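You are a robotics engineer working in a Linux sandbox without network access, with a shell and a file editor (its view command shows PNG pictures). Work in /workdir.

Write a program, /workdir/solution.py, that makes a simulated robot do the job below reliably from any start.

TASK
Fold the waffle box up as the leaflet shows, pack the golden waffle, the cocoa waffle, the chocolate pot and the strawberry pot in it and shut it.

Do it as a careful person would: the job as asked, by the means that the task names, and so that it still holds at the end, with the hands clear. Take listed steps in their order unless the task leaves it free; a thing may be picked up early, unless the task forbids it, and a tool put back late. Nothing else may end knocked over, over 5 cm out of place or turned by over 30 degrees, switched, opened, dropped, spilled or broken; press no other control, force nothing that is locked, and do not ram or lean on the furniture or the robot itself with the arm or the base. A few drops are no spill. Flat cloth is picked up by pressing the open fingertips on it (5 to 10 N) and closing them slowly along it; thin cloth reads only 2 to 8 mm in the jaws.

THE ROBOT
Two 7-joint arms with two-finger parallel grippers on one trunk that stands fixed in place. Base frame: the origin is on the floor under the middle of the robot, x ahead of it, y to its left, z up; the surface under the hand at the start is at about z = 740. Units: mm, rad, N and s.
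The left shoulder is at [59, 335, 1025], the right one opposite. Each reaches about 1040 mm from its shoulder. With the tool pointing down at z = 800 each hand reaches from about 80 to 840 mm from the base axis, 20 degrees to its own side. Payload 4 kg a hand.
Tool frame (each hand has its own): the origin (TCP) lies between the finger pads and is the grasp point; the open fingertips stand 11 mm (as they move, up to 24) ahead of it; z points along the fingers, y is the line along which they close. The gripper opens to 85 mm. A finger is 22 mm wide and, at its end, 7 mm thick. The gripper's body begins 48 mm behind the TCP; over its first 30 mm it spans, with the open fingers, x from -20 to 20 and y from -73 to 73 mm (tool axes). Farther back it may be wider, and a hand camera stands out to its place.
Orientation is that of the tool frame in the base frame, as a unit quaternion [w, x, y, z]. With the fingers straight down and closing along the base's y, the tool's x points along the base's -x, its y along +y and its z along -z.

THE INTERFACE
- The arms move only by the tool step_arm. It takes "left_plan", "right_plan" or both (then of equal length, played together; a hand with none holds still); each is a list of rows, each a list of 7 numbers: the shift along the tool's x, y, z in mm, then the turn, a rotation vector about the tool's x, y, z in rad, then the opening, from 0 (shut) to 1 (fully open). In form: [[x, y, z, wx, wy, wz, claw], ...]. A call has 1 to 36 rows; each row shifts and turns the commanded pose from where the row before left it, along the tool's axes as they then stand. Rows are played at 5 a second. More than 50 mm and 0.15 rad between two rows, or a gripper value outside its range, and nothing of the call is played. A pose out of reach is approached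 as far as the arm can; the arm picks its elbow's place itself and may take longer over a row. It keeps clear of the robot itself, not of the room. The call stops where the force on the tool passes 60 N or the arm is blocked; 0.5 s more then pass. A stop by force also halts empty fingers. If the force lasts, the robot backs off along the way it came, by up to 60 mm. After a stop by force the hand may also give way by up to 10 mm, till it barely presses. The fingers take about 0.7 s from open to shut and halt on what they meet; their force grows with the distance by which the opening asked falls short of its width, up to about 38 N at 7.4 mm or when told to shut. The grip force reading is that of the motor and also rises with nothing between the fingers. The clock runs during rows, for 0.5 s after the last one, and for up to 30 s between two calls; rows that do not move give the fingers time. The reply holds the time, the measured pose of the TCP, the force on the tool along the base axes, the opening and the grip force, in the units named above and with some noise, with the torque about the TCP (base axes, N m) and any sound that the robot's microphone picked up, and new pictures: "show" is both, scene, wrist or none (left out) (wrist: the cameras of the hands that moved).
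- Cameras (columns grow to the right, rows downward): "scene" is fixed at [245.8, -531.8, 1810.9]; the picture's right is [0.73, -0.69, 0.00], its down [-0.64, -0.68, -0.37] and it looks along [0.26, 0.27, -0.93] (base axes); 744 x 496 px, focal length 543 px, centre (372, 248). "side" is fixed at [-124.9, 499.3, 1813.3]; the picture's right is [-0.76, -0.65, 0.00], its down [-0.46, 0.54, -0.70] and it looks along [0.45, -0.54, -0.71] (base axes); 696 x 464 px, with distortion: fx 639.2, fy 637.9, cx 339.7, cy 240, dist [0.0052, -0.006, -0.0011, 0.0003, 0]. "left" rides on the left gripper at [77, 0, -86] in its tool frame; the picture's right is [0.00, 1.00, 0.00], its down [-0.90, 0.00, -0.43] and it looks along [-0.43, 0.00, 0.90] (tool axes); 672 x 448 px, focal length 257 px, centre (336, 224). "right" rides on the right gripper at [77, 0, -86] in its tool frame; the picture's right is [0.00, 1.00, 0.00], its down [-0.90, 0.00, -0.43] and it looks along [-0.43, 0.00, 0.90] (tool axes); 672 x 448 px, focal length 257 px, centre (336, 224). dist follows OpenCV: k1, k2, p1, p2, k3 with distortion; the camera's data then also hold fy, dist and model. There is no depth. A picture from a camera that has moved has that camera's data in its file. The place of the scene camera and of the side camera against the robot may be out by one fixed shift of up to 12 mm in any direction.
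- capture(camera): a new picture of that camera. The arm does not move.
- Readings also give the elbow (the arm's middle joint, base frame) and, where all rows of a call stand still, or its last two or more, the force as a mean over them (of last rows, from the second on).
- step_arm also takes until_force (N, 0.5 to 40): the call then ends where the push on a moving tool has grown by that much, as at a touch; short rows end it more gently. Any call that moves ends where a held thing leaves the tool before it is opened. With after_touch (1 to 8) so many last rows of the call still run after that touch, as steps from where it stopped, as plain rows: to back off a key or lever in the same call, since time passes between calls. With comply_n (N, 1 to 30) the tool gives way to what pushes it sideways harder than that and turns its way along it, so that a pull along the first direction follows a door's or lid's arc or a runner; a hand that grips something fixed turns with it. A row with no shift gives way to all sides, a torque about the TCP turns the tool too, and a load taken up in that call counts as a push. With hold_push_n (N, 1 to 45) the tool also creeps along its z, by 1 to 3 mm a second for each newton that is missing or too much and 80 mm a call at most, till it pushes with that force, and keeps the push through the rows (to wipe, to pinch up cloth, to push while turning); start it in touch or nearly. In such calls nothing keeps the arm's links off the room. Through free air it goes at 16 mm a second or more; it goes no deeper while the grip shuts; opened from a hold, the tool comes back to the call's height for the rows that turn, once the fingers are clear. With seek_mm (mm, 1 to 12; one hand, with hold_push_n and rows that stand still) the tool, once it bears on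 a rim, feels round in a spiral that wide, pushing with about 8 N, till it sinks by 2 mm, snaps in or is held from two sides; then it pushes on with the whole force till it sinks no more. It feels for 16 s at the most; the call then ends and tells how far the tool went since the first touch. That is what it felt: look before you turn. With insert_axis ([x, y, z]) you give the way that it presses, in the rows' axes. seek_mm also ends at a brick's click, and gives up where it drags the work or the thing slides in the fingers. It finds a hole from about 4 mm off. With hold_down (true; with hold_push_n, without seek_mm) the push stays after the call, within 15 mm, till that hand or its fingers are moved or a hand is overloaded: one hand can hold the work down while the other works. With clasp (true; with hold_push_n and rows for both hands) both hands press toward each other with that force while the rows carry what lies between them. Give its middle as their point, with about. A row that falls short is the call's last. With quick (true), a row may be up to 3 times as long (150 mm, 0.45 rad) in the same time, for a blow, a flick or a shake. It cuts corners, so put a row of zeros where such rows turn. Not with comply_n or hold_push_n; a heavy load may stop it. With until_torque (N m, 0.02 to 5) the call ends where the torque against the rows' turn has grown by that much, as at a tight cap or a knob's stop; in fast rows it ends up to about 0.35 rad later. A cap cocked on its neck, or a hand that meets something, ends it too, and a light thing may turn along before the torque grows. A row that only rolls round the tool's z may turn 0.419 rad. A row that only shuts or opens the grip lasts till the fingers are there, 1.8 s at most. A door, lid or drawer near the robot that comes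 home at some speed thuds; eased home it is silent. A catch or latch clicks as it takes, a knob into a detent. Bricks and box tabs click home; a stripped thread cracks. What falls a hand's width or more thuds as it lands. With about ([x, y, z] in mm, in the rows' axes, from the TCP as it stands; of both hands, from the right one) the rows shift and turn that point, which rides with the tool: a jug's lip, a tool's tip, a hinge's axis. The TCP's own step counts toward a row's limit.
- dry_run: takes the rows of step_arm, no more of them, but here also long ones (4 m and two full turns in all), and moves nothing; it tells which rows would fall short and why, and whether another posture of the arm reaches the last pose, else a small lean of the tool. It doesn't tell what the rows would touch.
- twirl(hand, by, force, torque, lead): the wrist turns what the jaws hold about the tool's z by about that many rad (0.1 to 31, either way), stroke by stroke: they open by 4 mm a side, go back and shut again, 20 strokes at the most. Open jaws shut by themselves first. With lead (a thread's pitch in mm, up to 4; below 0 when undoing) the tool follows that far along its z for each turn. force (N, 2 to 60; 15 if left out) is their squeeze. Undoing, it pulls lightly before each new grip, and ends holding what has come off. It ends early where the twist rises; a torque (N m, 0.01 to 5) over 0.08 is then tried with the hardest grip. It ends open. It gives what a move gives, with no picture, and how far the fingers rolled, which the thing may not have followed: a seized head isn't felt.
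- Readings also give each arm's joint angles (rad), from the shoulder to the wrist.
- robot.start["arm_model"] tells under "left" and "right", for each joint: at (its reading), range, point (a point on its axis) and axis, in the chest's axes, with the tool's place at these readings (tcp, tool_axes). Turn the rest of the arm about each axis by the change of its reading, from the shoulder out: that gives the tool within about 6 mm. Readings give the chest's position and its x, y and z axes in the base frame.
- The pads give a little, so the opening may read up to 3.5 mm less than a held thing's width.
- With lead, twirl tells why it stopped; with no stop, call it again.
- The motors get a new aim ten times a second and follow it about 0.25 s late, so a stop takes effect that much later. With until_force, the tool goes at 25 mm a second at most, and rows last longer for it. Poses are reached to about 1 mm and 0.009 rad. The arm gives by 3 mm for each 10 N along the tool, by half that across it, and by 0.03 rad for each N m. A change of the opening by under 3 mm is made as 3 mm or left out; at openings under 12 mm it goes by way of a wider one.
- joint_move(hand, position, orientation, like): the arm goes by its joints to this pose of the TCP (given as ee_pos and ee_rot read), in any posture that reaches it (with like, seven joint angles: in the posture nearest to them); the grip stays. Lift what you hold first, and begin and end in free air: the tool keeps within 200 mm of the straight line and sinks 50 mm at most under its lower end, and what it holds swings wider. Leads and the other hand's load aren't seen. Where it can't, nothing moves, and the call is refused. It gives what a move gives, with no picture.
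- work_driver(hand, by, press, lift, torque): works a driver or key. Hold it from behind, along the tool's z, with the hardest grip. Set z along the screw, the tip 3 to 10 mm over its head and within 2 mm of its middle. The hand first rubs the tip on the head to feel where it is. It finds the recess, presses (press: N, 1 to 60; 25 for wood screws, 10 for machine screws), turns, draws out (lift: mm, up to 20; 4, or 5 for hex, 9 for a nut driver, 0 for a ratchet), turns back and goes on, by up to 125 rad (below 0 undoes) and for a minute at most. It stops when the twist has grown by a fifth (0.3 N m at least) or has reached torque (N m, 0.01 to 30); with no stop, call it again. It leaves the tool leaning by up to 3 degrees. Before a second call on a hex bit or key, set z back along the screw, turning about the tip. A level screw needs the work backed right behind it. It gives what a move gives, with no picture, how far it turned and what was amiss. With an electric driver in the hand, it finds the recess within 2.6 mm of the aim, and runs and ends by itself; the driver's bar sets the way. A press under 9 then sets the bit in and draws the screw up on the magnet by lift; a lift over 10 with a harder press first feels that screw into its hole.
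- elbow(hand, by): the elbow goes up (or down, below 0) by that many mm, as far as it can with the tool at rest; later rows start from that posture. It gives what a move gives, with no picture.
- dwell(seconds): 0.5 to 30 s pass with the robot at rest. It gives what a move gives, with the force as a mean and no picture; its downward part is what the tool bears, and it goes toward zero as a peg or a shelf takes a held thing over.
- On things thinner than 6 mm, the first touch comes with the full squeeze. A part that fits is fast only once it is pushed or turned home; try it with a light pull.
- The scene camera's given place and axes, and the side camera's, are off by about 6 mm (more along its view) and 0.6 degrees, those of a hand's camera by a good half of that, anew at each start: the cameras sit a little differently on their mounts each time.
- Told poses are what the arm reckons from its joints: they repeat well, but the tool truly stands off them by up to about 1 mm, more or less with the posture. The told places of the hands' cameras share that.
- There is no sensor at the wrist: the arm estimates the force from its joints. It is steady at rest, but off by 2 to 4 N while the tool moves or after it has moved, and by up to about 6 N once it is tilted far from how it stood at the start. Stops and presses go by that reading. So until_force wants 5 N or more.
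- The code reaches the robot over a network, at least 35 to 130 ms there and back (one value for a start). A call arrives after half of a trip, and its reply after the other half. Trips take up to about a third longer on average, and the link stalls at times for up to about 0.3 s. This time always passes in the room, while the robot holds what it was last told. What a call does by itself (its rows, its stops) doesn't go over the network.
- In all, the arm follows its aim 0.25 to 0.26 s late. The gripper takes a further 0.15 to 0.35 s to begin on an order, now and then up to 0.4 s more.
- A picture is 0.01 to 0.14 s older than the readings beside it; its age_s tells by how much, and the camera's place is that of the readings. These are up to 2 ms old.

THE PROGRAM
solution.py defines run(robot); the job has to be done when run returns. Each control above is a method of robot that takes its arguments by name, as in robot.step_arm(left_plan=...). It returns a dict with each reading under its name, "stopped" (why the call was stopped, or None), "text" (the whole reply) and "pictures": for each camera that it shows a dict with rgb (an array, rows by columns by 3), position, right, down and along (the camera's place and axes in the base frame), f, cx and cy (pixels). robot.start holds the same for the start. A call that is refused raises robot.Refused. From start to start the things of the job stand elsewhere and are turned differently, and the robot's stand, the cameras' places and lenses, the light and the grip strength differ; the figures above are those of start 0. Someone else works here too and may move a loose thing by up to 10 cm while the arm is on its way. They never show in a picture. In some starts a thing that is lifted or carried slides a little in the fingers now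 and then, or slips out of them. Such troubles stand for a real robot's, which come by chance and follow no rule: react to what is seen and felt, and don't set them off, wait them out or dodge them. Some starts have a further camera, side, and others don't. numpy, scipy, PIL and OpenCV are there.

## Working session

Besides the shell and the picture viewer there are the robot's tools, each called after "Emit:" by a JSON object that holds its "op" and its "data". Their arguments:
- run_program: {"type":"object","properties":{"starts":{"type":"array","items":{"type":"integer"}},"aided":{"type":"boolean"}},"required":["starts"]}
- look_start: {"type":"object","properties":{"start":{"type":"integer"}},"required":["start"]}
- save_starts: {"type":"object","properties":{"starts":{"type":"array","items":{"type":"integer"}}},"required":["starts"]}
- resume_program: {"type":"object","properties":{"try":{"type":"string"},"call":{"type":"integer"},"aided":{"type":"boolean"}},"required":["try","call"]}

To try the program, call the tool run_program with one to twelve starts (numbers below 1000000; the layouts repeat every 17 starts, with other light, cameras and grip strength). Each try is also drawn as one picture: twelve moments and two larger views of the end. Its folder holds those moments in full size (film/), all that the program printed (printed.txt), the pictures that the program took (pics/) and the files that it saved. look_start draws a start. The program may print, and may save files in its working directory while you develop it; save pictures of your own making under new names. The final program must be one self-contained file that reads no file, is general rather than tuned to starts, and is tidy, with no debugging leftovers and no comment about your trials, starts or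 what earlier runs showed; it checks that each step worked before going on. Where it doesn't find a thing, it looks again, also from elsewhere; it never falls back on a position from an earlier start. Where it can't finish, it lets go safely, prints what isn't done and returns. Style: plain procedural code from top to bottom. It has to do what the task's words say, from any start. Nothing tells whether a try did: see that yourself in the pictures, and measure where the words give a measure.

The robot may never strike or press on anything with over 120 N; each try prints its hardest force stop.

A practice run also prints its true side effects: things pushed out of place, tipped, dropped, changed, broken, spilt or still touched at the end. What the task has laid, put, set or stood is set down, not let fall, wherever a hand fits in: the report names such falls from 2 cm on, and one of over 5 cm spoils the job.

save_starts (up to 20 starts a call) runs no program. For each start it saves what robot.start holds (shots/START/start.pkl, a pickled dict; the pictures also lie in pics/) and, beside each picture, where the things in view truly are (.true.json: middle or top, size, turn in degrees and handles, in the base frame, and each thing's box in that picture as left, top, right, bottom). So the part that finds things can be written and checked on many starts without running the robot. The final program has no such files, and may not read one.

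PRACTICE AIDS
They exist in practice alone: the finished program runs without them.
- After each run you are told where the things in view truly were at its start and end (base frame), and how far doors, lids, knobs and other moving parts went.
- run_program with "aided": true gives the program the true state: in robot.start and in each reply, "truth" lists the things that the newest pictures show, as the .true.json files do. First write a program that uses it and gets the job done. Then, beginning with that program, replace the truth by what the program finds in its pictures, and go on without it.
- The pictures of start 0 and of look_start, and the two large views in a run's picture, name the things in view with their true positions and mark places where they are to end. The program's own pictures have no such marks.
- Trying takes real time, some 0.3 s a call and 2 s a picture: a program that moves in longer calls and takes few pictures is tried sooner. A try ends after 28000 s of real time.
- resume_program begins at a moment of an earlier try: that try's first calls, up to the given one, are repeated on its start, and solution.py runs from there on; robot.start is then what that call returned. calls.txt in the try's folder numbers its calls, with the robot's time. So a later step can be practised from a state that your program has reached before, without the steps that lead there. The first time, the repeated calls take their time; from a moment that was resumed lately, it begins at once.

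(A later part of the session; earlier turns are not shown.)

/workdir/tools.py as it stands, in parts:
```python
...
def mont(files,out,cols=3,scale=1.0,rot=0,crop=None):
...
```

View /workdir/v/a.png

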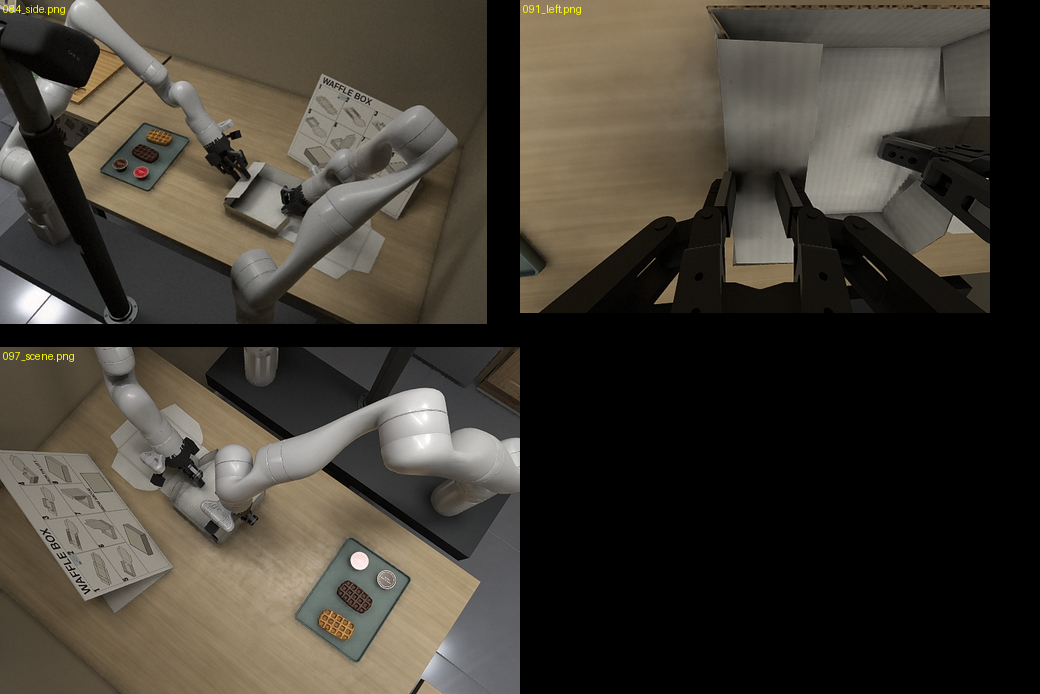

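```bash
cd /workdir; ls; cat dev/lib.py
```

```text
__pycache__
dev
frames.pkl
kin.py
last
lg
mk
pics
runs
shots
solution.py
start0
tools.py
v
import numpy as np, re, json, time, pickle
RESUME=None
from scipy.spatial.transform import Rotation as Rot
np.set_printoptions(suppress=True)
S={'cmd':{}, 'claw':{'left':1.0,'right':1.0}, 'T':{}, 'n':0,'held':[]}
HANDS=('left','right')
SIGN={'left':1,'right':-1}
def rot(axis,deg):
    a=np.array(axis,float); return Rot.from_rotvec(a/np.linalg.norm(a)*np.radians(deg)).as_matrix()
X,Y,Z=np.eye(3)
DOWN=np.array([[-1,0,0],[0,1,0],[0,0,-1.]])
def V(*a): return np.array(a,float)
def cs(a): return np.cos(np.radians(a)),np.sin(np.radians(a))
def print(*a):
    with open('log.txt','a') as f: f.write(' '.join(str(x) for x in a)+'\n')
def pose(h):
    r=S['r'];q=r[h+'_ee_rot']
    return np.array(r[h+'_ee_pos'],float), Rot.from_quat([q[1],q[2],q[3],q[0]]).as_matrix()
def sync(h): S['cmd'][h]=pose(h)
def take(r):
    S['r']=r; S['n']+=1
    for t in r.get('truth') or []: S['T'][t['name']]=t
    return r
def begin(robot):
    S['robot']=robot; take(robot.start); S['n']=0
    S['model']=robot.start.get('arm_model')
    for h in HANDS:
        sync(h); w=S['r'][h+'_gripper_width']; S['claw'][h]=0.0 if w<4 else min(1.0,w/85)
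    if RESUME:
        import base64; S.update(pickle.loads(base64.b64decode(RESUME)))
def save():
    with open('state.pkl','ab') as f: pickle.dump({k:v for k,v in S.items() if k not in ('robot','r')},f)
def fk(h,q):
    m=S['model'][h];R=np.eye(3);t=np.array(S['r']['chest position'],float);pts=[];axs=[]
    for a,p,d in zip(np.array(m['axis'],float),np.array(m['point'],float),np.array(q)-m['at']):
        pts.append(R@p+t);axs.append(R@a)
        Q=Rot.from_rotvec(a*d).as_matrix()
        t=R@(p-Q@p)+t;R=R@Q
    return R@m['tcp']+t,R@np.array(m['tool_axes']).T,np.array(pts),np.array(axs)
def bearing(h,p,R):
    w=p-310*R[:,2]-V(60,335*SIGN[h],0)
    return np.degrees(np.arctan2(w[1],w[0]))
def split(h,p,R):
    ax=np.cross(-Z,R[:,2]); n=np.linalg.norm(ax)
    tilt=ax/n*np.arctan2(n,-R[2,2]) if n>1e-9 else np.zeros(3)
    F=Rot.from_rotvec(-tilt).as_matrix()@R
    lo=bearing(h,p,R)-10*SIGN[h]
    return tilt,(np.degrees(np.arctan2(-F[1,0],-F[0,0]))-lo)%360+lo
def ik(h,p,R,swivel=-20):
    b=bearing(h,p,R); yaw=split(h,p,R)[1]; s=SIGN[h]
    q=np.radians([-s*b+swivel*.7,35,swivel,90,0,60,s*(180-yaw+b)])
    for _ in range(60):
        p1,R1,pts,axs=fk(h,q)
        e=np.r_[p-p1,300*Rot.from_matrix(R@R1.T).as_rotvec()]
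        if np.linalg.norm(e)<0.5: break
        J=np.c_[np.cross(axs,p1-pts),300*axs].T;J[:,2]=0
        d=J.T@np.linalg.solve(J@J.T+200*np.eye(6),e)
        q=q+d*min(1,0.3/np.abs(d).max())
    return q,np.linalg.norm(e)
def line(h,a,b,claw,step=40,turn=0.13):
    (p,R),(p1,R1)=a,b
    (t0,y0),(t1,y1)=split(h,p,R),split(h,p1,R1)
    n=max(1,int(np.ceil(max(np.linalg.norm(p1-p)/step,(np.linalg.norm(t1-t0)+np.radians(abs(y1-y0)))/turn)-1e-6)))
    return [(p+(p1-p)*k,Rot.from_rotvec(t0+(t1-t0)*k).as_matrix()@rot(Z,y0+(y1-y0)*k)@DOWN,claw) for k in np.arange(1,n+1)/n]
def through(h,poses,claw=None,step=40,turn=0.14):
    claw=S['claw'][h] if claw is None else claw
    out=[];a=S['cmd'][h]
    for b in poses:
        claw=b[2] if len(b)>2 else claw
        out+=line(h,a,b[:2],claw,step,turn);a=b[:2]
    return out
def torows(a,path):
    out=[];p,R=a
    for p1,R1,c in path:
        out.append([float(x) for x in (*(R.T@(p1-p)),*Rot.from_matrix(R.T@R1).as_rotvec(),c)]);p,R=p1,R1
    return out
class Abort(Exception): pass
def play(paths,**opt):
    n=max(len(p) for p in paths.values())
    paths={h:p+[p[-1]]*(n-len(p)) for h,p in paths.items()}
    for i in range(0,n,36):
        o=dict(opt)
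        if i+36<n: o.pop('show',None)
        r=take(S['robot'].step_arm(**{h+'_plan':torows(S['cmd'][h],p[i:i+36]) for h,p in paths.items()},**o))
        for h,p in paths.items():
            e=p[i:i+36][-1]; S['cmd'][h]=e[:2]; S['claw'][h]=e[2]
        log(paths)
        if r['stopped'] or 'hold_push_n' in opt:
            for h in (HANDS if r['stopped'] else paths):
                if h in paths or h not in S['held']: sync(h)
        S['held']=[h for h in S['held'] if h not in paths]+(list(paths) if opt.get('hold_down') else [])
        save()
        if r['stopped'] and 'left the tool' in r['stopped'] and not S.get('carry'):
            k=i+int(re.search(r'row (\d+)',r['stopped'])[1])-1
            return play({h:through(h,p[k:]) for h,p in paths.items()},**opt)
        if 'out of reach' in r['text'] or (r['stopped'] and 'until_force' not in opt): raise Abort
        if r['stopped']: break
    return r
def f1(v,n=1): return ','.join(f'{x:.{n}f}' for x in v)
def log(hs):
    if S.get('quiet'): return
    r=S['r'];s=f"#{S['n']} t={r['time']:.0f}"
    for h in hs:
        p,R=pose(h);c,Rc=S['cmd'][h]
        B=S.get('B',(V(0,0,0),np.eye(3)))
        s+=f" {h[0].upper()} p={f1(B[1].T@(p-B[0]))} err={f1(B[1].T@(p-c))} e={np.degrees(Rot.from_matrix(Rc.T@R).magnitude()):.1f} F={f1(B[1].T@np.array(r[h+'_wrist_force']))} w={r[h+'_gripper_width']}"
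        if S.get('q'): s+=' q='+f1(np.degrees(r[h+'_joint angles']),0)
    if r['stopped']: s+=' STOP '+str(r['stopped'])[:90]
    ex=[l[:200] for l in r['text'].split('\n') if not l.startswith(('time:','left_','right_','chest','stopped in','left joints allow','right joints allow','stops so far'))]
    print(s,*ex)
    with open('joints.jsonl','a') as f: f.write(json.dumps({k:v for k,v in r.items() if k.startswith(('left_','right_'))})+'\n')
def go(h,*poses,claw=None,step=40,turn=0.14,**opt):
    return play({h:through(h,poses,claw,step,turn)},**opt)
def jump(h,p,R,swivel=-20):
    q,e=ik(h,p,R,swivel);x=Rot.from_matrix(R).as_quat()
    print('jump',h,f1(np.degrees(q),0),round(e,1))
    take(S['robot'].joint_move(hand=h,position=[float(v) for v in p],orientation=[float(v) for v in (x[3],*x[:3])],like=[float(v) for v in q]))
    S['cmd'][h]=(p,R);S['held']=[k for k in S['held'] if k!=h];log([h]);save()
def shot(*cams):
    seen={}
    for c in cams or ('scene',):
        r=S['robot'].capture(camera=c); S['n']+=1
        for t in r.get('truth') or []: S['T'][t['name']]=t; seen[t['name']]=t
    s=f"#{S['n']} shot "; S['seen']=list(seen.values())
    for n in sorted(seen):
        t=seen[n]
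        if 'now' in t: s+=f"{''.join(w[0] for w in n[11:].split())}={t['now']:.0f} "
        elif n=='waffle box': s+=f"box {t['centre']} {t['yaw']} tilt {t['tilt']} "
    print(s); save()
def dwell(t):
    take(S['robot'].dwell(seconds=t)); save()
PIV={'waffle box back wall':(0,-92),'waffle box front wall':(0,92),'waffle box left side':(88.4,0),'waffle box right side':(-88.4,0)}
def true_frame(things=None):
    T={t['name']:t for t in (things or S.get('seen') or S['r']['truth'])}
    A=[(0,0)];B=[T['waffle box']['centre'][:2]]
    for k,v in PIV.items():
        if k in T: A.append(v);B.append(T[k]['pivot'][:2])
    A=np.array(A,float);B=np.array(B,float);a0,b0=A.mean(0),B.mean(0);A=A-a0;B=B-b0
    an=np.degrees(np.arctan2((A[:,0]*B[:,1]-A[:,1]*B[:,0]).sum(),(A*B).sum())) if len(A)>2 else T['waffle box']['yaw']+180
    R=rot(Z,an);S['B']=(V(*b0,740.0)-R@V(*a0,0),R);print('frame',f1(S['B'][0]),round(an,1),len(A))
def W(u,v,w): return S['B'][0]+S['B'][1]@V(u,v,w)
def ori(yaw=0,lean=0,toward=0):
    "tool down, turned by yaw; then the wrist leans by lean toward the compass direction (box frame)"
    d=rot(Z,toward)@X
    return S['B'][1]@rot(np.cross(Z,d),lean)@rot(Z,yaw)@DOWN
def tip(P,R,x=0,y=0,z=24.4):
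    return (P-R@V(x,y,z),R)
def still(h,n=3,**opt): return play({h:[(*S['cmd'][h],S['claw'][h])]*n},**opt)
def hold(h,u,v,R,N=40):
    go(h,tip(W(u,v,15),R),claw=0)
    go(h,tip(W(u,v,1),R),step=5)
    still(h,4,hold_push_n=N,hold_down=True,insert_axis=[float(x) for x in R.T@-Z])
def tipz(w): return -32.8+np.sqrt(57.5**2-(w/2-5.7)**2)
def padpose(hinge,out,yaw,lean=2.5,w=60,roll=0):
    "returns f(angle, radius) -> tool pose whose outer pad's tip edge lies on that arc; out = compass direction"
    d=rot(Z,out)@X
    R=rot(S['B'][1]@d,roll)@ori(yaw,lean,out)
    side=np.sign((S['B'][1]@d)@R[:,1]);x=11*np.sign(-R[2,0]) if roll else 0
    def f(a,r,dz=0):
        a=np.radians(a); P=V(*hinge,0.2+dz)+r*(np.cos(a)*d+np.sin(a)*Z)
        return (*tip(W(*P),R,x,w/2*side,tipz(w)),w/85)
    return f
def unhold(h,z=120):
    p,R=S['cmd'][h]; go(h,(p+30*Z,R),(p+z*Z,R)); sync(h)
def run(robot):
    begin(robot)
    try: main()
    except Abort: print('ABORT'); shot('scene')
```

```bash
cd /workdir; cat dev/steps.py; cat dev/e1.py; cat mk; cat lg; cat last; ls tries 2>/dev/null | tail -5
```

```text
def B_(p): return S['B'][1].T@(p-S['B'][0])
def edge(hinge,out,yaw,away,w=60,lean=2.5,roll=15):
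    d=rot(Z,out)@X;e=rot(Z,away)@X
    R=rot(S['B'][1]@np.cross(Z,e),roll)@ori(yaw,lean,out)
    side=np.sign((S['B'][1]@d)@R[:,1]);x=11*np.sign(-R[2,0])
    def f(a,r,dz=0,off=0):
        c,s=cs(a); P=V(*hinge,0.2+dz)+r*(c*d+s*Z)+off*(s*d-c*Z)
        return (*tip(W(*P),R,x,w/2*side,tipz(w)),w/85)
    return f
def ang(n): return S['T']['waffle box '+n]['now']
def catch(h,f,L,dep=9,top=70):
    go(h,f(0,L+10,top),f(0,L+8,15),f(0,L+6,2),f(0,L+4,-4))
    go(h,f(0,L-dep,-4),step=2.5)
def arc(f,L,amax,dep=9):
    return [f(0,L-dep,0),*[f(a,L-dep) for a in (5,12,20,28,36)],*[f(a,L-11,0,1) for a in range(46,amax-6,14)],f(amax,L-11,0,1)]
def side(sg,amax=160):
    L=53.1;f=edge((88.4*sg,-5),90-90*sg,90,-90,lean=5);name=('left' if sg>0 else 'right')+' side'
    for k in range(4):
        catch('right',f,L)
        r=go('right',*arc(f,L,amax))
        print('max',ang(name))
        go('right',f(135,L-8),f(110,L-8),f(90,L-5),f(70,L+2),f(65,L+15),f(65,L+15,30))
        print('rest',ang(name))
        if ang(name)>50: break
def ear(h,sg,end,yaw,sigma=70,amax=160,t=16,r=36):
    c,s=cs(sigma);up=V(c*sg,0,s);n=V(-s*sg,0,c);e=V(0,end,0)
    R=ori(yaw,12,90*end);sn=('left' if sg>0 else 'right');name=sn+(' front' if end>0 else ' back')+' ear'
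    def f(a,off=13,t=t):
        c,s=cs(a);P=V(88.4*sg,90*end,0)+t*up+r*(c*e+s*n)+off*(s*e-c*n)
        return tip(W(*P),R)
    p,_=f(0,34)
    go(h,(p+70*Z,R),(p,R),claw=0)
    go(h,*[f(a) for a in range(0,amax+1,16)])
    print('max',ang(name),ang(sn+' side'))
    go(h,f(130),f(100),f(85),(f(85)[0]+70*Z,R))
    print('rest',ang(name),ang(sn+' side'))

def angs(*ns): return ' '.join(f"{n}={ang(n):.0f}" for n in ns)
def front():
    h='left';L=52;N=('front wall','wall top','inner wall','left side','right side','left front ear','right front ear')
    rep=lambda t:print(t,f1([ang(n) for n in N],0))
    f=edge((0,151),90,180,180,lean=5,w=50)
    catch(h,f,L)
    g=edge((0,148),90,180,180,lean=5,w=50)
    go(h,*arc(f,L,60));rep('60')
    go(h,*[g(a,43,2,1) for a in (75,90,105,120)]);rep('120')
    go(h,*[g(a,41,4,1) for a in (135,150,165,176)]);rep('176')
    shot(h)
    go(h,g(150,42,4),g(120,44,3),g(90,46,3),g(70,52),g(60,62),g(60,62,30));rep('rest')
    shot('side',h)
FN=('front wall','wall top','inner wall','left side','right side','left front ear','right front ear')
def rep(t,N=FN): print('  ',t,f1([ang(n) for n in N],0))
def outer(v,w,lean,gap,u=0):
    R=ori(180,lean,90);side=np.sign(S['B'][1][:,1]@R[:,1])
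    return (*tip(W(u,v,w),R,0,gap/2*side,tipz(gap)),gap/85)
def roll_in():
    h='left';L=59.7
    f=edge((0,92),90,180,180,lean=8,w=85,roll=0)
    go(h,f(0,L+16,75),f(0,L+14,15),f(0,L+8,2),f(0,L+4,-2))
    go(h,f(0,L-6,-2),step=2.5);rep('catch')
    go(h,*[f(a,L-6) for a in (0,6,13,20,28,36)]);rep('36')
    go(h,*[f(a,L-9,0,1) for a in (46,60)]);rep('60')
    go(h,*[f(a,L-12,0,1) for a in (70,80,90)]);rep('90')
    shot(h)
    go(h,outer(93,45,28,85),outer(93,45,28,42),outer(93,45,28,42));rep('over')
    shot('side')
    for w,lean,gap in ((45,10,40),(40,0,36),(32,0,28),(24,0,20),(18,0,14),(14,0,8),(14,0,0)):
        go(h,outer(93,w,lean,gap),outer(93,w,lean,gap));rep(gap)
    shot('side',h)
def ramp(f,keys,steps):
    "poses f(*values) for values interpolated through keys, with steps rows between each pair"
    out=[]
    for a,b,n in zip(keys,keys[1:],steps):
        out+=[f(*(V(*a)+(V(*b)-V(*a))*k/n)) for k in range(1,n+1)]
    return out
def main():
    h='left';S['q']=0
    go(h,outer(92,50,42,85))
    go(h,*ramp(outer,[(92,50,42,85),(92,50,42,40)],[10]));rep('over')
    shot('side')
    keys=[(92,50,42,40),(92,50,28,40),(92,48,15,40),(92,46,5,37),(92,42,0,34),(92.5,35,0,29),(93,28,0,22),(93,22,0,15),(93,18,0,8),(93,18,0,0)]
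    for a,b in zip(keys,keys[1:]):
        go(h,*ramp(outer,[a,b],[2]));rep(b)
        if b[3]==29: shot(h)
    shot('side',h)
#!/usr/bin/env python3
import sys,pickle,base64,glob,os,py_compile
os.chdir('/workdir')
a=sys.argv[1:];res=None
if '-r' in a:
    i=a.index('-r');res=(a[i+1],int(a[i+2]));a=a[:i]
s='\n'.join(open(f).read() for f in a)
if res:
    d=glob.glob(f'runs/{res[0]}*')[0]
    f=open(glob.glob(d+'/**/state.pkl',recursive=True)[0],'rb');st=None
    while True:
        try: x=pickle.load(f)
        except EOFError: break
        if x['n']<=res[1]: st=x
    print(d,'state at',st['n']);st['n']=res[1]
    s=s.replace('RESUME=None','RESUME='+repr(base64.b64encode(pickle.dumps(st)).decode()))
open('solution.py','w').write(s);py_compile.compile('solution.py',doraise=True)
#!/bin/bash
cd /workdir; d=$(ls -d runs/* | tail -1); echo $d; cat $(find $d -name log.txt)
#!/usr/bin/env python3
import sys,glob
sys.path.insert(0,'/workdir')
from tools import *
d=sorted(glob.glob('/workdir/runs/*'))[-1];n=int(sys.argv[1]);sc=float(sys.argv[2]) if len(sys.argv)>2 else 1
fs=sorted(glob.glob(d+'/pics/*.png'))[-n:]
mont(fs,'/workdir/v/a.png',min(n,2 if n<5 else 3),sc)
```

```bash
cd /workdir; cat tools.py; ls runs; ls runs/029*; ls runs/029*/pics runs/029*/film; cat shots/12/*.true.json | head -c 100; ls shots/12 shots/12/pics
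```

```text
import json, pickle, glob
import numpy as np
def cam(path):
    c=json.load(open(path))
    for k in ('position','right','down','along'): c[k]=np.array(c[k],float)
    return c
def ray(c,u,v):
    d=c['along']+c['right']*(u-c['cx'])/c['f']+c['down']*(v-c['cy'])/c.get('fy',c['f'])
    return d/np.linalg.norm(d)
def onz(c,u,v,z):
    d=ray(c,u,v); return c['position']+d*(z-c['position'][2])/d[2]
def tri(obs):
    A=np.zeros((3,3));b=np.zeros(3)
    for c,u,v in obs:
        d=ray(c,u,v);M=np.eye(3)-np.outer(d,d);A+=M;b+=M@c['position']
    return np.linalg.solve(A,b)
def proj(c,P):
    P=np.asarray(P,float)-c['position']
    z=P@c['along']
    return np.stack([c['cx']+c['f']*(P@c['right'])/z,c['cy']+c.get('fy',c['f'])*(P@c['down'])/z],-1)
from PIL import Image, ImageDraw
def mont(files,out,cols=3,scale=1.0,rot=0,crop=None):
    ims=[Image.open(f).convert('RGB') if isinstance(f,str) else f for f in files]
    if crop: ims=[i.crop(crop) for i in ims]
    if rot: ims=[i.rotate(rot,expand=True) for i in ims]
    ims=[i.resize((int(i.width*scale),int(i.height*scale)),Image.LANCZOS) for i in ims]
    W=max(i.width for i in ims);H=max(i.height for i in ims)
    M=Image.new('RGB',(W*cols,H*((len(ims)+cols-1)//cols)))
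    for k,i in enumerate(ims):
        M.paste(i,((k%cols)*W,(k//cols)*H))
        if isinstance(files[k],str): ImageDraw.Draw(M).text(((k%cols)*W+3,(k//cols)*H+3),files[k].split('/')[-1],fill=(255,255,0))
    M.save(out)
import cv2
def ortho(img,c,org,ang,xr,yr,s=2,z=742):
    a=np.radians(ang);ex=np.array([np.cos(a),np.sin(a),0]);ey=np.array([-np.sin(a),np.cos(a),0])
    X,Y=np.meshgrid(np.arange(xr[0],xr[1],1/s),np.arange(yr[1],yr[0],-1/s))
    P=np.array([org[0],org[1],z])+X[...,None]*ex+Y[...,None]*ey
    uv=proj(c,P).astype(np.float32)
    return cv2.remap(img,uv[...,0],uv[...,1],cv2.INTER_CUBIC)
002_start0
003_start12
004_start12
005_start12
006_start12
007_start12
008_start12
009_start12
010_start12
011_start12
012_start12
013_start12
014_start12
015_start12
016_start12
017_start12
018_start12
019_start12
020_start12
021_start12
022_start12
023_start12
024_start12
025_start12
026_start12
027_start12
028_start12
029_start12
calls.txt
film
film.png
joints.jsonl
log.txt
pics
printed.txt
solution.py
state.pkl
runs/029_start12/film:
00_107s.png
01_107s.png
02_113s.png
03_113s.png
04_113s.png
05_120s.png
06_120s.png
07_124s.png
08_124s.png
09_124s.png
10_124s.png
11_124s.png

runs/029_start12/pics:
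084_side.json
084_side.png
091_left.json
091_left.png
097_scene.json
097_scene.png
shots/12:
pics
start.pkl

shots/12/pics:
000_left.json
000_left.png
000_left.true.json
000_right.json
000_right.png
000_right.true.json
000_scene.json
000_scene.png
000_scene.true.json
000_side.json
000_side.png
000_side.true.jsoncat: 'shots/12/*.true.json': No such file or directory
```

View /workdir/start0/pics/000_scene.png

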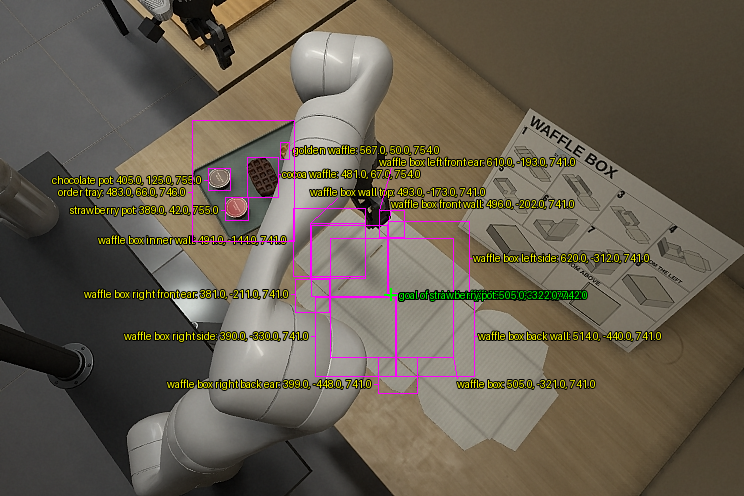

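```bash
cd /workdir; cat runs/029*/log.txt; cat runs/028*/log.txt; cat runs/026*/log.txt | head -60; python3 -c "
from tools import *
mont(['runs/029_start12/pics/084_side.png','runs/029_start12/pics/091_left.png','runs/029_start12/pics/097_scene.png','runs/029_start12/film/11_124s.png'],'v/a.png',2,1)"
```

```text
#58 t=110 L p=0.2,67.7,86.8 err=0.2,-0.4,-0.1 e=0.1 F=-1.6,-0.3,1.5 w=85.3
#59 t=112 L p=0.5,92.3,79.6 err=0.5,-0.2,-0.8 e=0.5 F=-3.3,-0.7,2.9 w=40.7
   over 89,2,61,69,72,102,99
#60 shot box [447.0, -180.0, 741.0] 176.0 tilt 0 bw=0 fw=89 iw=61 lbe=75 lfe=102 ls=69 rbe=75 rfe=99 rs=72 wt=2 
#61 t=113 L p=0.0,84.9,79.3 err=0.0,-0.2,-0.3 e=0.5 F=-2.1,-1.6,4.2 w=40.7
   (92, 50, 28, 40) 93,3,68,72,75,112,108
#62 t=114 L p=0.7,77.8,81.1 err=0.7,-0.8,5.8 e=0.9 F=-3.9,1.1,8.4 w=41.2
   (92, 48, 15, 40) 96,6,68,74,77,120,115
#63 t=116 L p=1.0,69.2,83.3 err=1.0,-6.4,12.5 e=1.9 F=-3.5,-3.6,16.9 w=38.9
   (92, 46, 5, 37) 96,7,69,75,78,122,116
#64 t=117 L p=0.9,65.6,83.6 err=0.9,-9.4,18.0 e=1.9 F=-3.5,-5.0,24.9 w=36.8
   (92, 42, 0, 34) 96,8,71,76,78,123,117
#65 t=118 L p=0.9,66.6,84.2 err=0.9,-11.4,25.2 e=2.5 F=-7.1,-4.1,35.7 w=31.3
   (92.5, 35, 0, 29) 96,9,71,77,79,124,118
#66 shot box [447.0, -180.0, 741.0] 176.0 tilt 0 bw=0 fw=96 iw=71 lbe=75 lfe=124 ls=77 rbe=75 rfe=118 rs=79 wt=9 
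#67 t=119 L p=1.3,67.5,84.5 err=1.3,-14.5,32.0 e=2.8 F=-5.9,-7.0,43.4 w=23.9
   (93, 28, 0, 22) 96,10,72,78,79,125,119
#68 t=120 L p=2.1,70.9,84.1 err=2.1,-14.6,37.4 e=2.4 F=-8.5,-4.9,54.1 w=16.4
   (93, 22, 0, 15) 96,11,72,79,80,126,120
#69 t=122 L p=2.6,75.0,83.6 err=2.6,-14.0,40.9 e=2.5 F=-12.4,-0.5,60.3 w=9.2
   (93, 18, 0, 8) 96,15,69,80,80,127,121
#70 t=124 L p=3.6,77.7,84.8 err=3.6,-15.3,42.4 e=3.0 F=-2.6,1.1,6.4 w=2.1 STOP stopped in row 2 (left hand): the arm was blocked; the commanded pose is now the measured 
ABORT
#71 shot box [447.0, -180.0, 741.0] 176.0 tilt 0 bw=1 fw=94 iw=79 lbe=75 lfe=120 ls=79 rbe=75 rfe=114 rs=80 wt=5 
#58 t=110 L p=1.1,96.9,79.0 err=1.1,3.5,-1.4 e=0.1 F=-4.1,4.5,2.3 w=54.0 q=-2,56,-46,103,-8,15,-11
   over 75,-50,118,66,69,84,84
#59 shot box [447.0, -180.0, 741.0] 176.0 tilt 0 bw=0 fw=76 iw=124 lbe=75 lfe=85 ls=66 rbe=75 rfe=84 rs=69 wt=-57 
#60 t=111 L p=1.3,86.6,78.3 err=1.3,0.5,-1.3 e=1.0 F=-0.5,-0.6,0.2 w=53.1 q=16,48,-29,96,-8,26,-23
   (50, 28, 40) 80,-42,118,67,70,98,95
#61 t=112 L p=1.1,75.2,76.8 err=1.1,-5.0,1.5 e=1.7 F=-0.7,-5.8,2.8 w=53.1
   (48, 15, 39) 87,-27,107,70,72,112,109
#62 t=114 L p=1.2,67.6,75.7 err=1.2,-8.4,5.0 e=2.5 F=1.4,-9.8,5.9 w=53.1
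   (46, 5, 38) 91,-17,100,74,75,123,119
#63 t=114 L p=1.3,63.9,74.1 err=1.3,-11.6,8.6 e=2.9 F=1.8,-12.4,8.1 w=53.1
   (42, 0, 35) 94,-14,99,77,78,129,124
#64 t=115 L p=1.1,64.8,74.2 err=1.1,-13.2,15.3 e=2.8 F=0.6,-12.0,16.2 w=53.1
   (35, 0, 30) 93,-14,100,77,78,128,124
#65 shot box [447.0, -180.0, 741.0] 176.0 tilt 0 bw=0 fw=93 iw=100 lbe=75 lfe=128 ls=77 rbe=75 rfe=124 rs=78 wt=-14 
#66 t=116 L p=1.0,65.9,74.0 err=1.0,-15.6,21.6 e=3.0 F=-1.8,-12.1,25.5 w=53.1
   (28, 0, 23) 92,-14,101,77,78,128,123
#67 t=117 L p=1.4,68.3,69.3 err=1.4,-16.7,22.6 e=2.7 F=-4.5,-14.4,29.0 w=53.1
   (22, 0, 16) 90,-14,104,78,79,127,121
#68 t=118 L p=1.6,85.4,51.1 err=1.6,-3.1,8.4 e=0.7 F=-1.2,1.3,13.7 w=52.5
   (18, 0, 9) 72,-16,129,92,91,113,99
#69 t=119 L p=1.4,86.2,51.0 err=1.4,-6.8,8.6 e=1.2 F=1.5,-4.4,13.2 w=52.5
   (18, 0, 0) 71,-16,129,92,90,112,96
#71 shot box [447.0, -180.0, 741.0] 176.0 tilt 0 bw=0 fw=71 iw=129 lbe=75 lfe=112 ls=92 rbe=75 rfe=96 rs=90 wt=-16 
#53 t=103 L p=-9.9,116.7,16.8 err=1.1,1.5,1.4 e=0.3 F=-3.7,2.9,7.2 w=85.3
#54 t=104 L p=-9.8,109.9,16.6 err=1.2,4.7,1.2 e=0.8 F=-2.7,8.2,9.0 w=85.7
   catch -0,4,87,64,68,82,80
#55 t=106 L p=-9.9,100.0,48.5 err=1.1,5.0,-0.4 e=0.6 F=-2.0,8.6,5.6 w=85.7
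   36 32,5,87,64,68,82,80
#56 t=107 L p=-9.8,82.3,65.3 err=1.2,4.6,4.5 e=0.9 F=-5.0,8.1,12.9 w=85.7
   60 56,6,87,64,68,83,80
#57 t=108 L p=-11.6,52.0,63.6 err=-0.6,-0.5,-1.5 e=0.3 F=-1.7,0.4,1.6 w=85.3
   90 89,1,67,65,69,108,105
#58 shot box [447.0, -180.0, 741.0] 176.0 tilt 0 bw=0 fw=89 iw=67 lbe=75 lfe=108 ls=65 rbe=75 rfe=105 rs=69 wt=1 
#59 t=110 L p=0.8,89.4,73.7 err=0.8,4.3,-1.1 e=0.9 F=-2.1,6.4,2.1 w=53.1
   over 75,-32,104,66,69,85,84
#60 shot box [447.0, -180.0, 741.0] 176.0 tilt 0 bw=0 fw=75 iw=104 lbe=75 lfe=85 ls=66 rbe=75 rfe=84 rs=69 wt=-32 
#61 t=112 L p=1.0,75.1,71.5 err=1.0,-2.1,0.5 e=1.0 F=-0.7,-3.2,1.8 w=52.7
   40 84,-17,94,67,70,104,101
#62 t=113 L p=0.7,68.9,68.9 err=0.7,-6.1,5.5 e=1.3 F=-0.3,-5.5,9.2 w=52.5
   36 88,-9,88,69,72,113,110
#63 t=114 L p=0.6,73.4,68.1 err=0.6,-5.6,12.0 e=0.7 F=-5.0,-2.7,20.0 w=51.7
   28 84,-8,89,69,72,108,104
#64 t=115 L p=1.6,83.5,56.9 err=1.6,0.5,8.4 e=0.3 F=-1.3,3.4,11.7 w=46.4
   20 78,-17,91,68,71,90,87
#65 t=117 L p=1.7,84.7,54.1 err=1.7,-1.3,11.4 e=0.4 F=-2.6,2.4,21.1 w=47.2
   14 80,-15,90,68,72,92,89
#66 t=118 L p=2.0,85.1,53.1 err=2.0,-3.9,14.4 e=0.7 F=-4.5,-0.3,23.2 w=47.7
   8 79,-15,90,68,72,92,89
#67 t=119 L p=1.7,87.6,52.4 err=1.7,-5.4,14.0 e=1.0 F=-3.6,-0.2,23.2 w=48.1
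   0 77,-11,88,69,72,89,86
#69 shot box [447.0, -180.0, 741.0] 176.0 tilt 0 bw=0 fw=76 iw=88 lbe=75 lfe=89 ls=69 rbe=75 rfe=86 rs=72 wt=-11 
```

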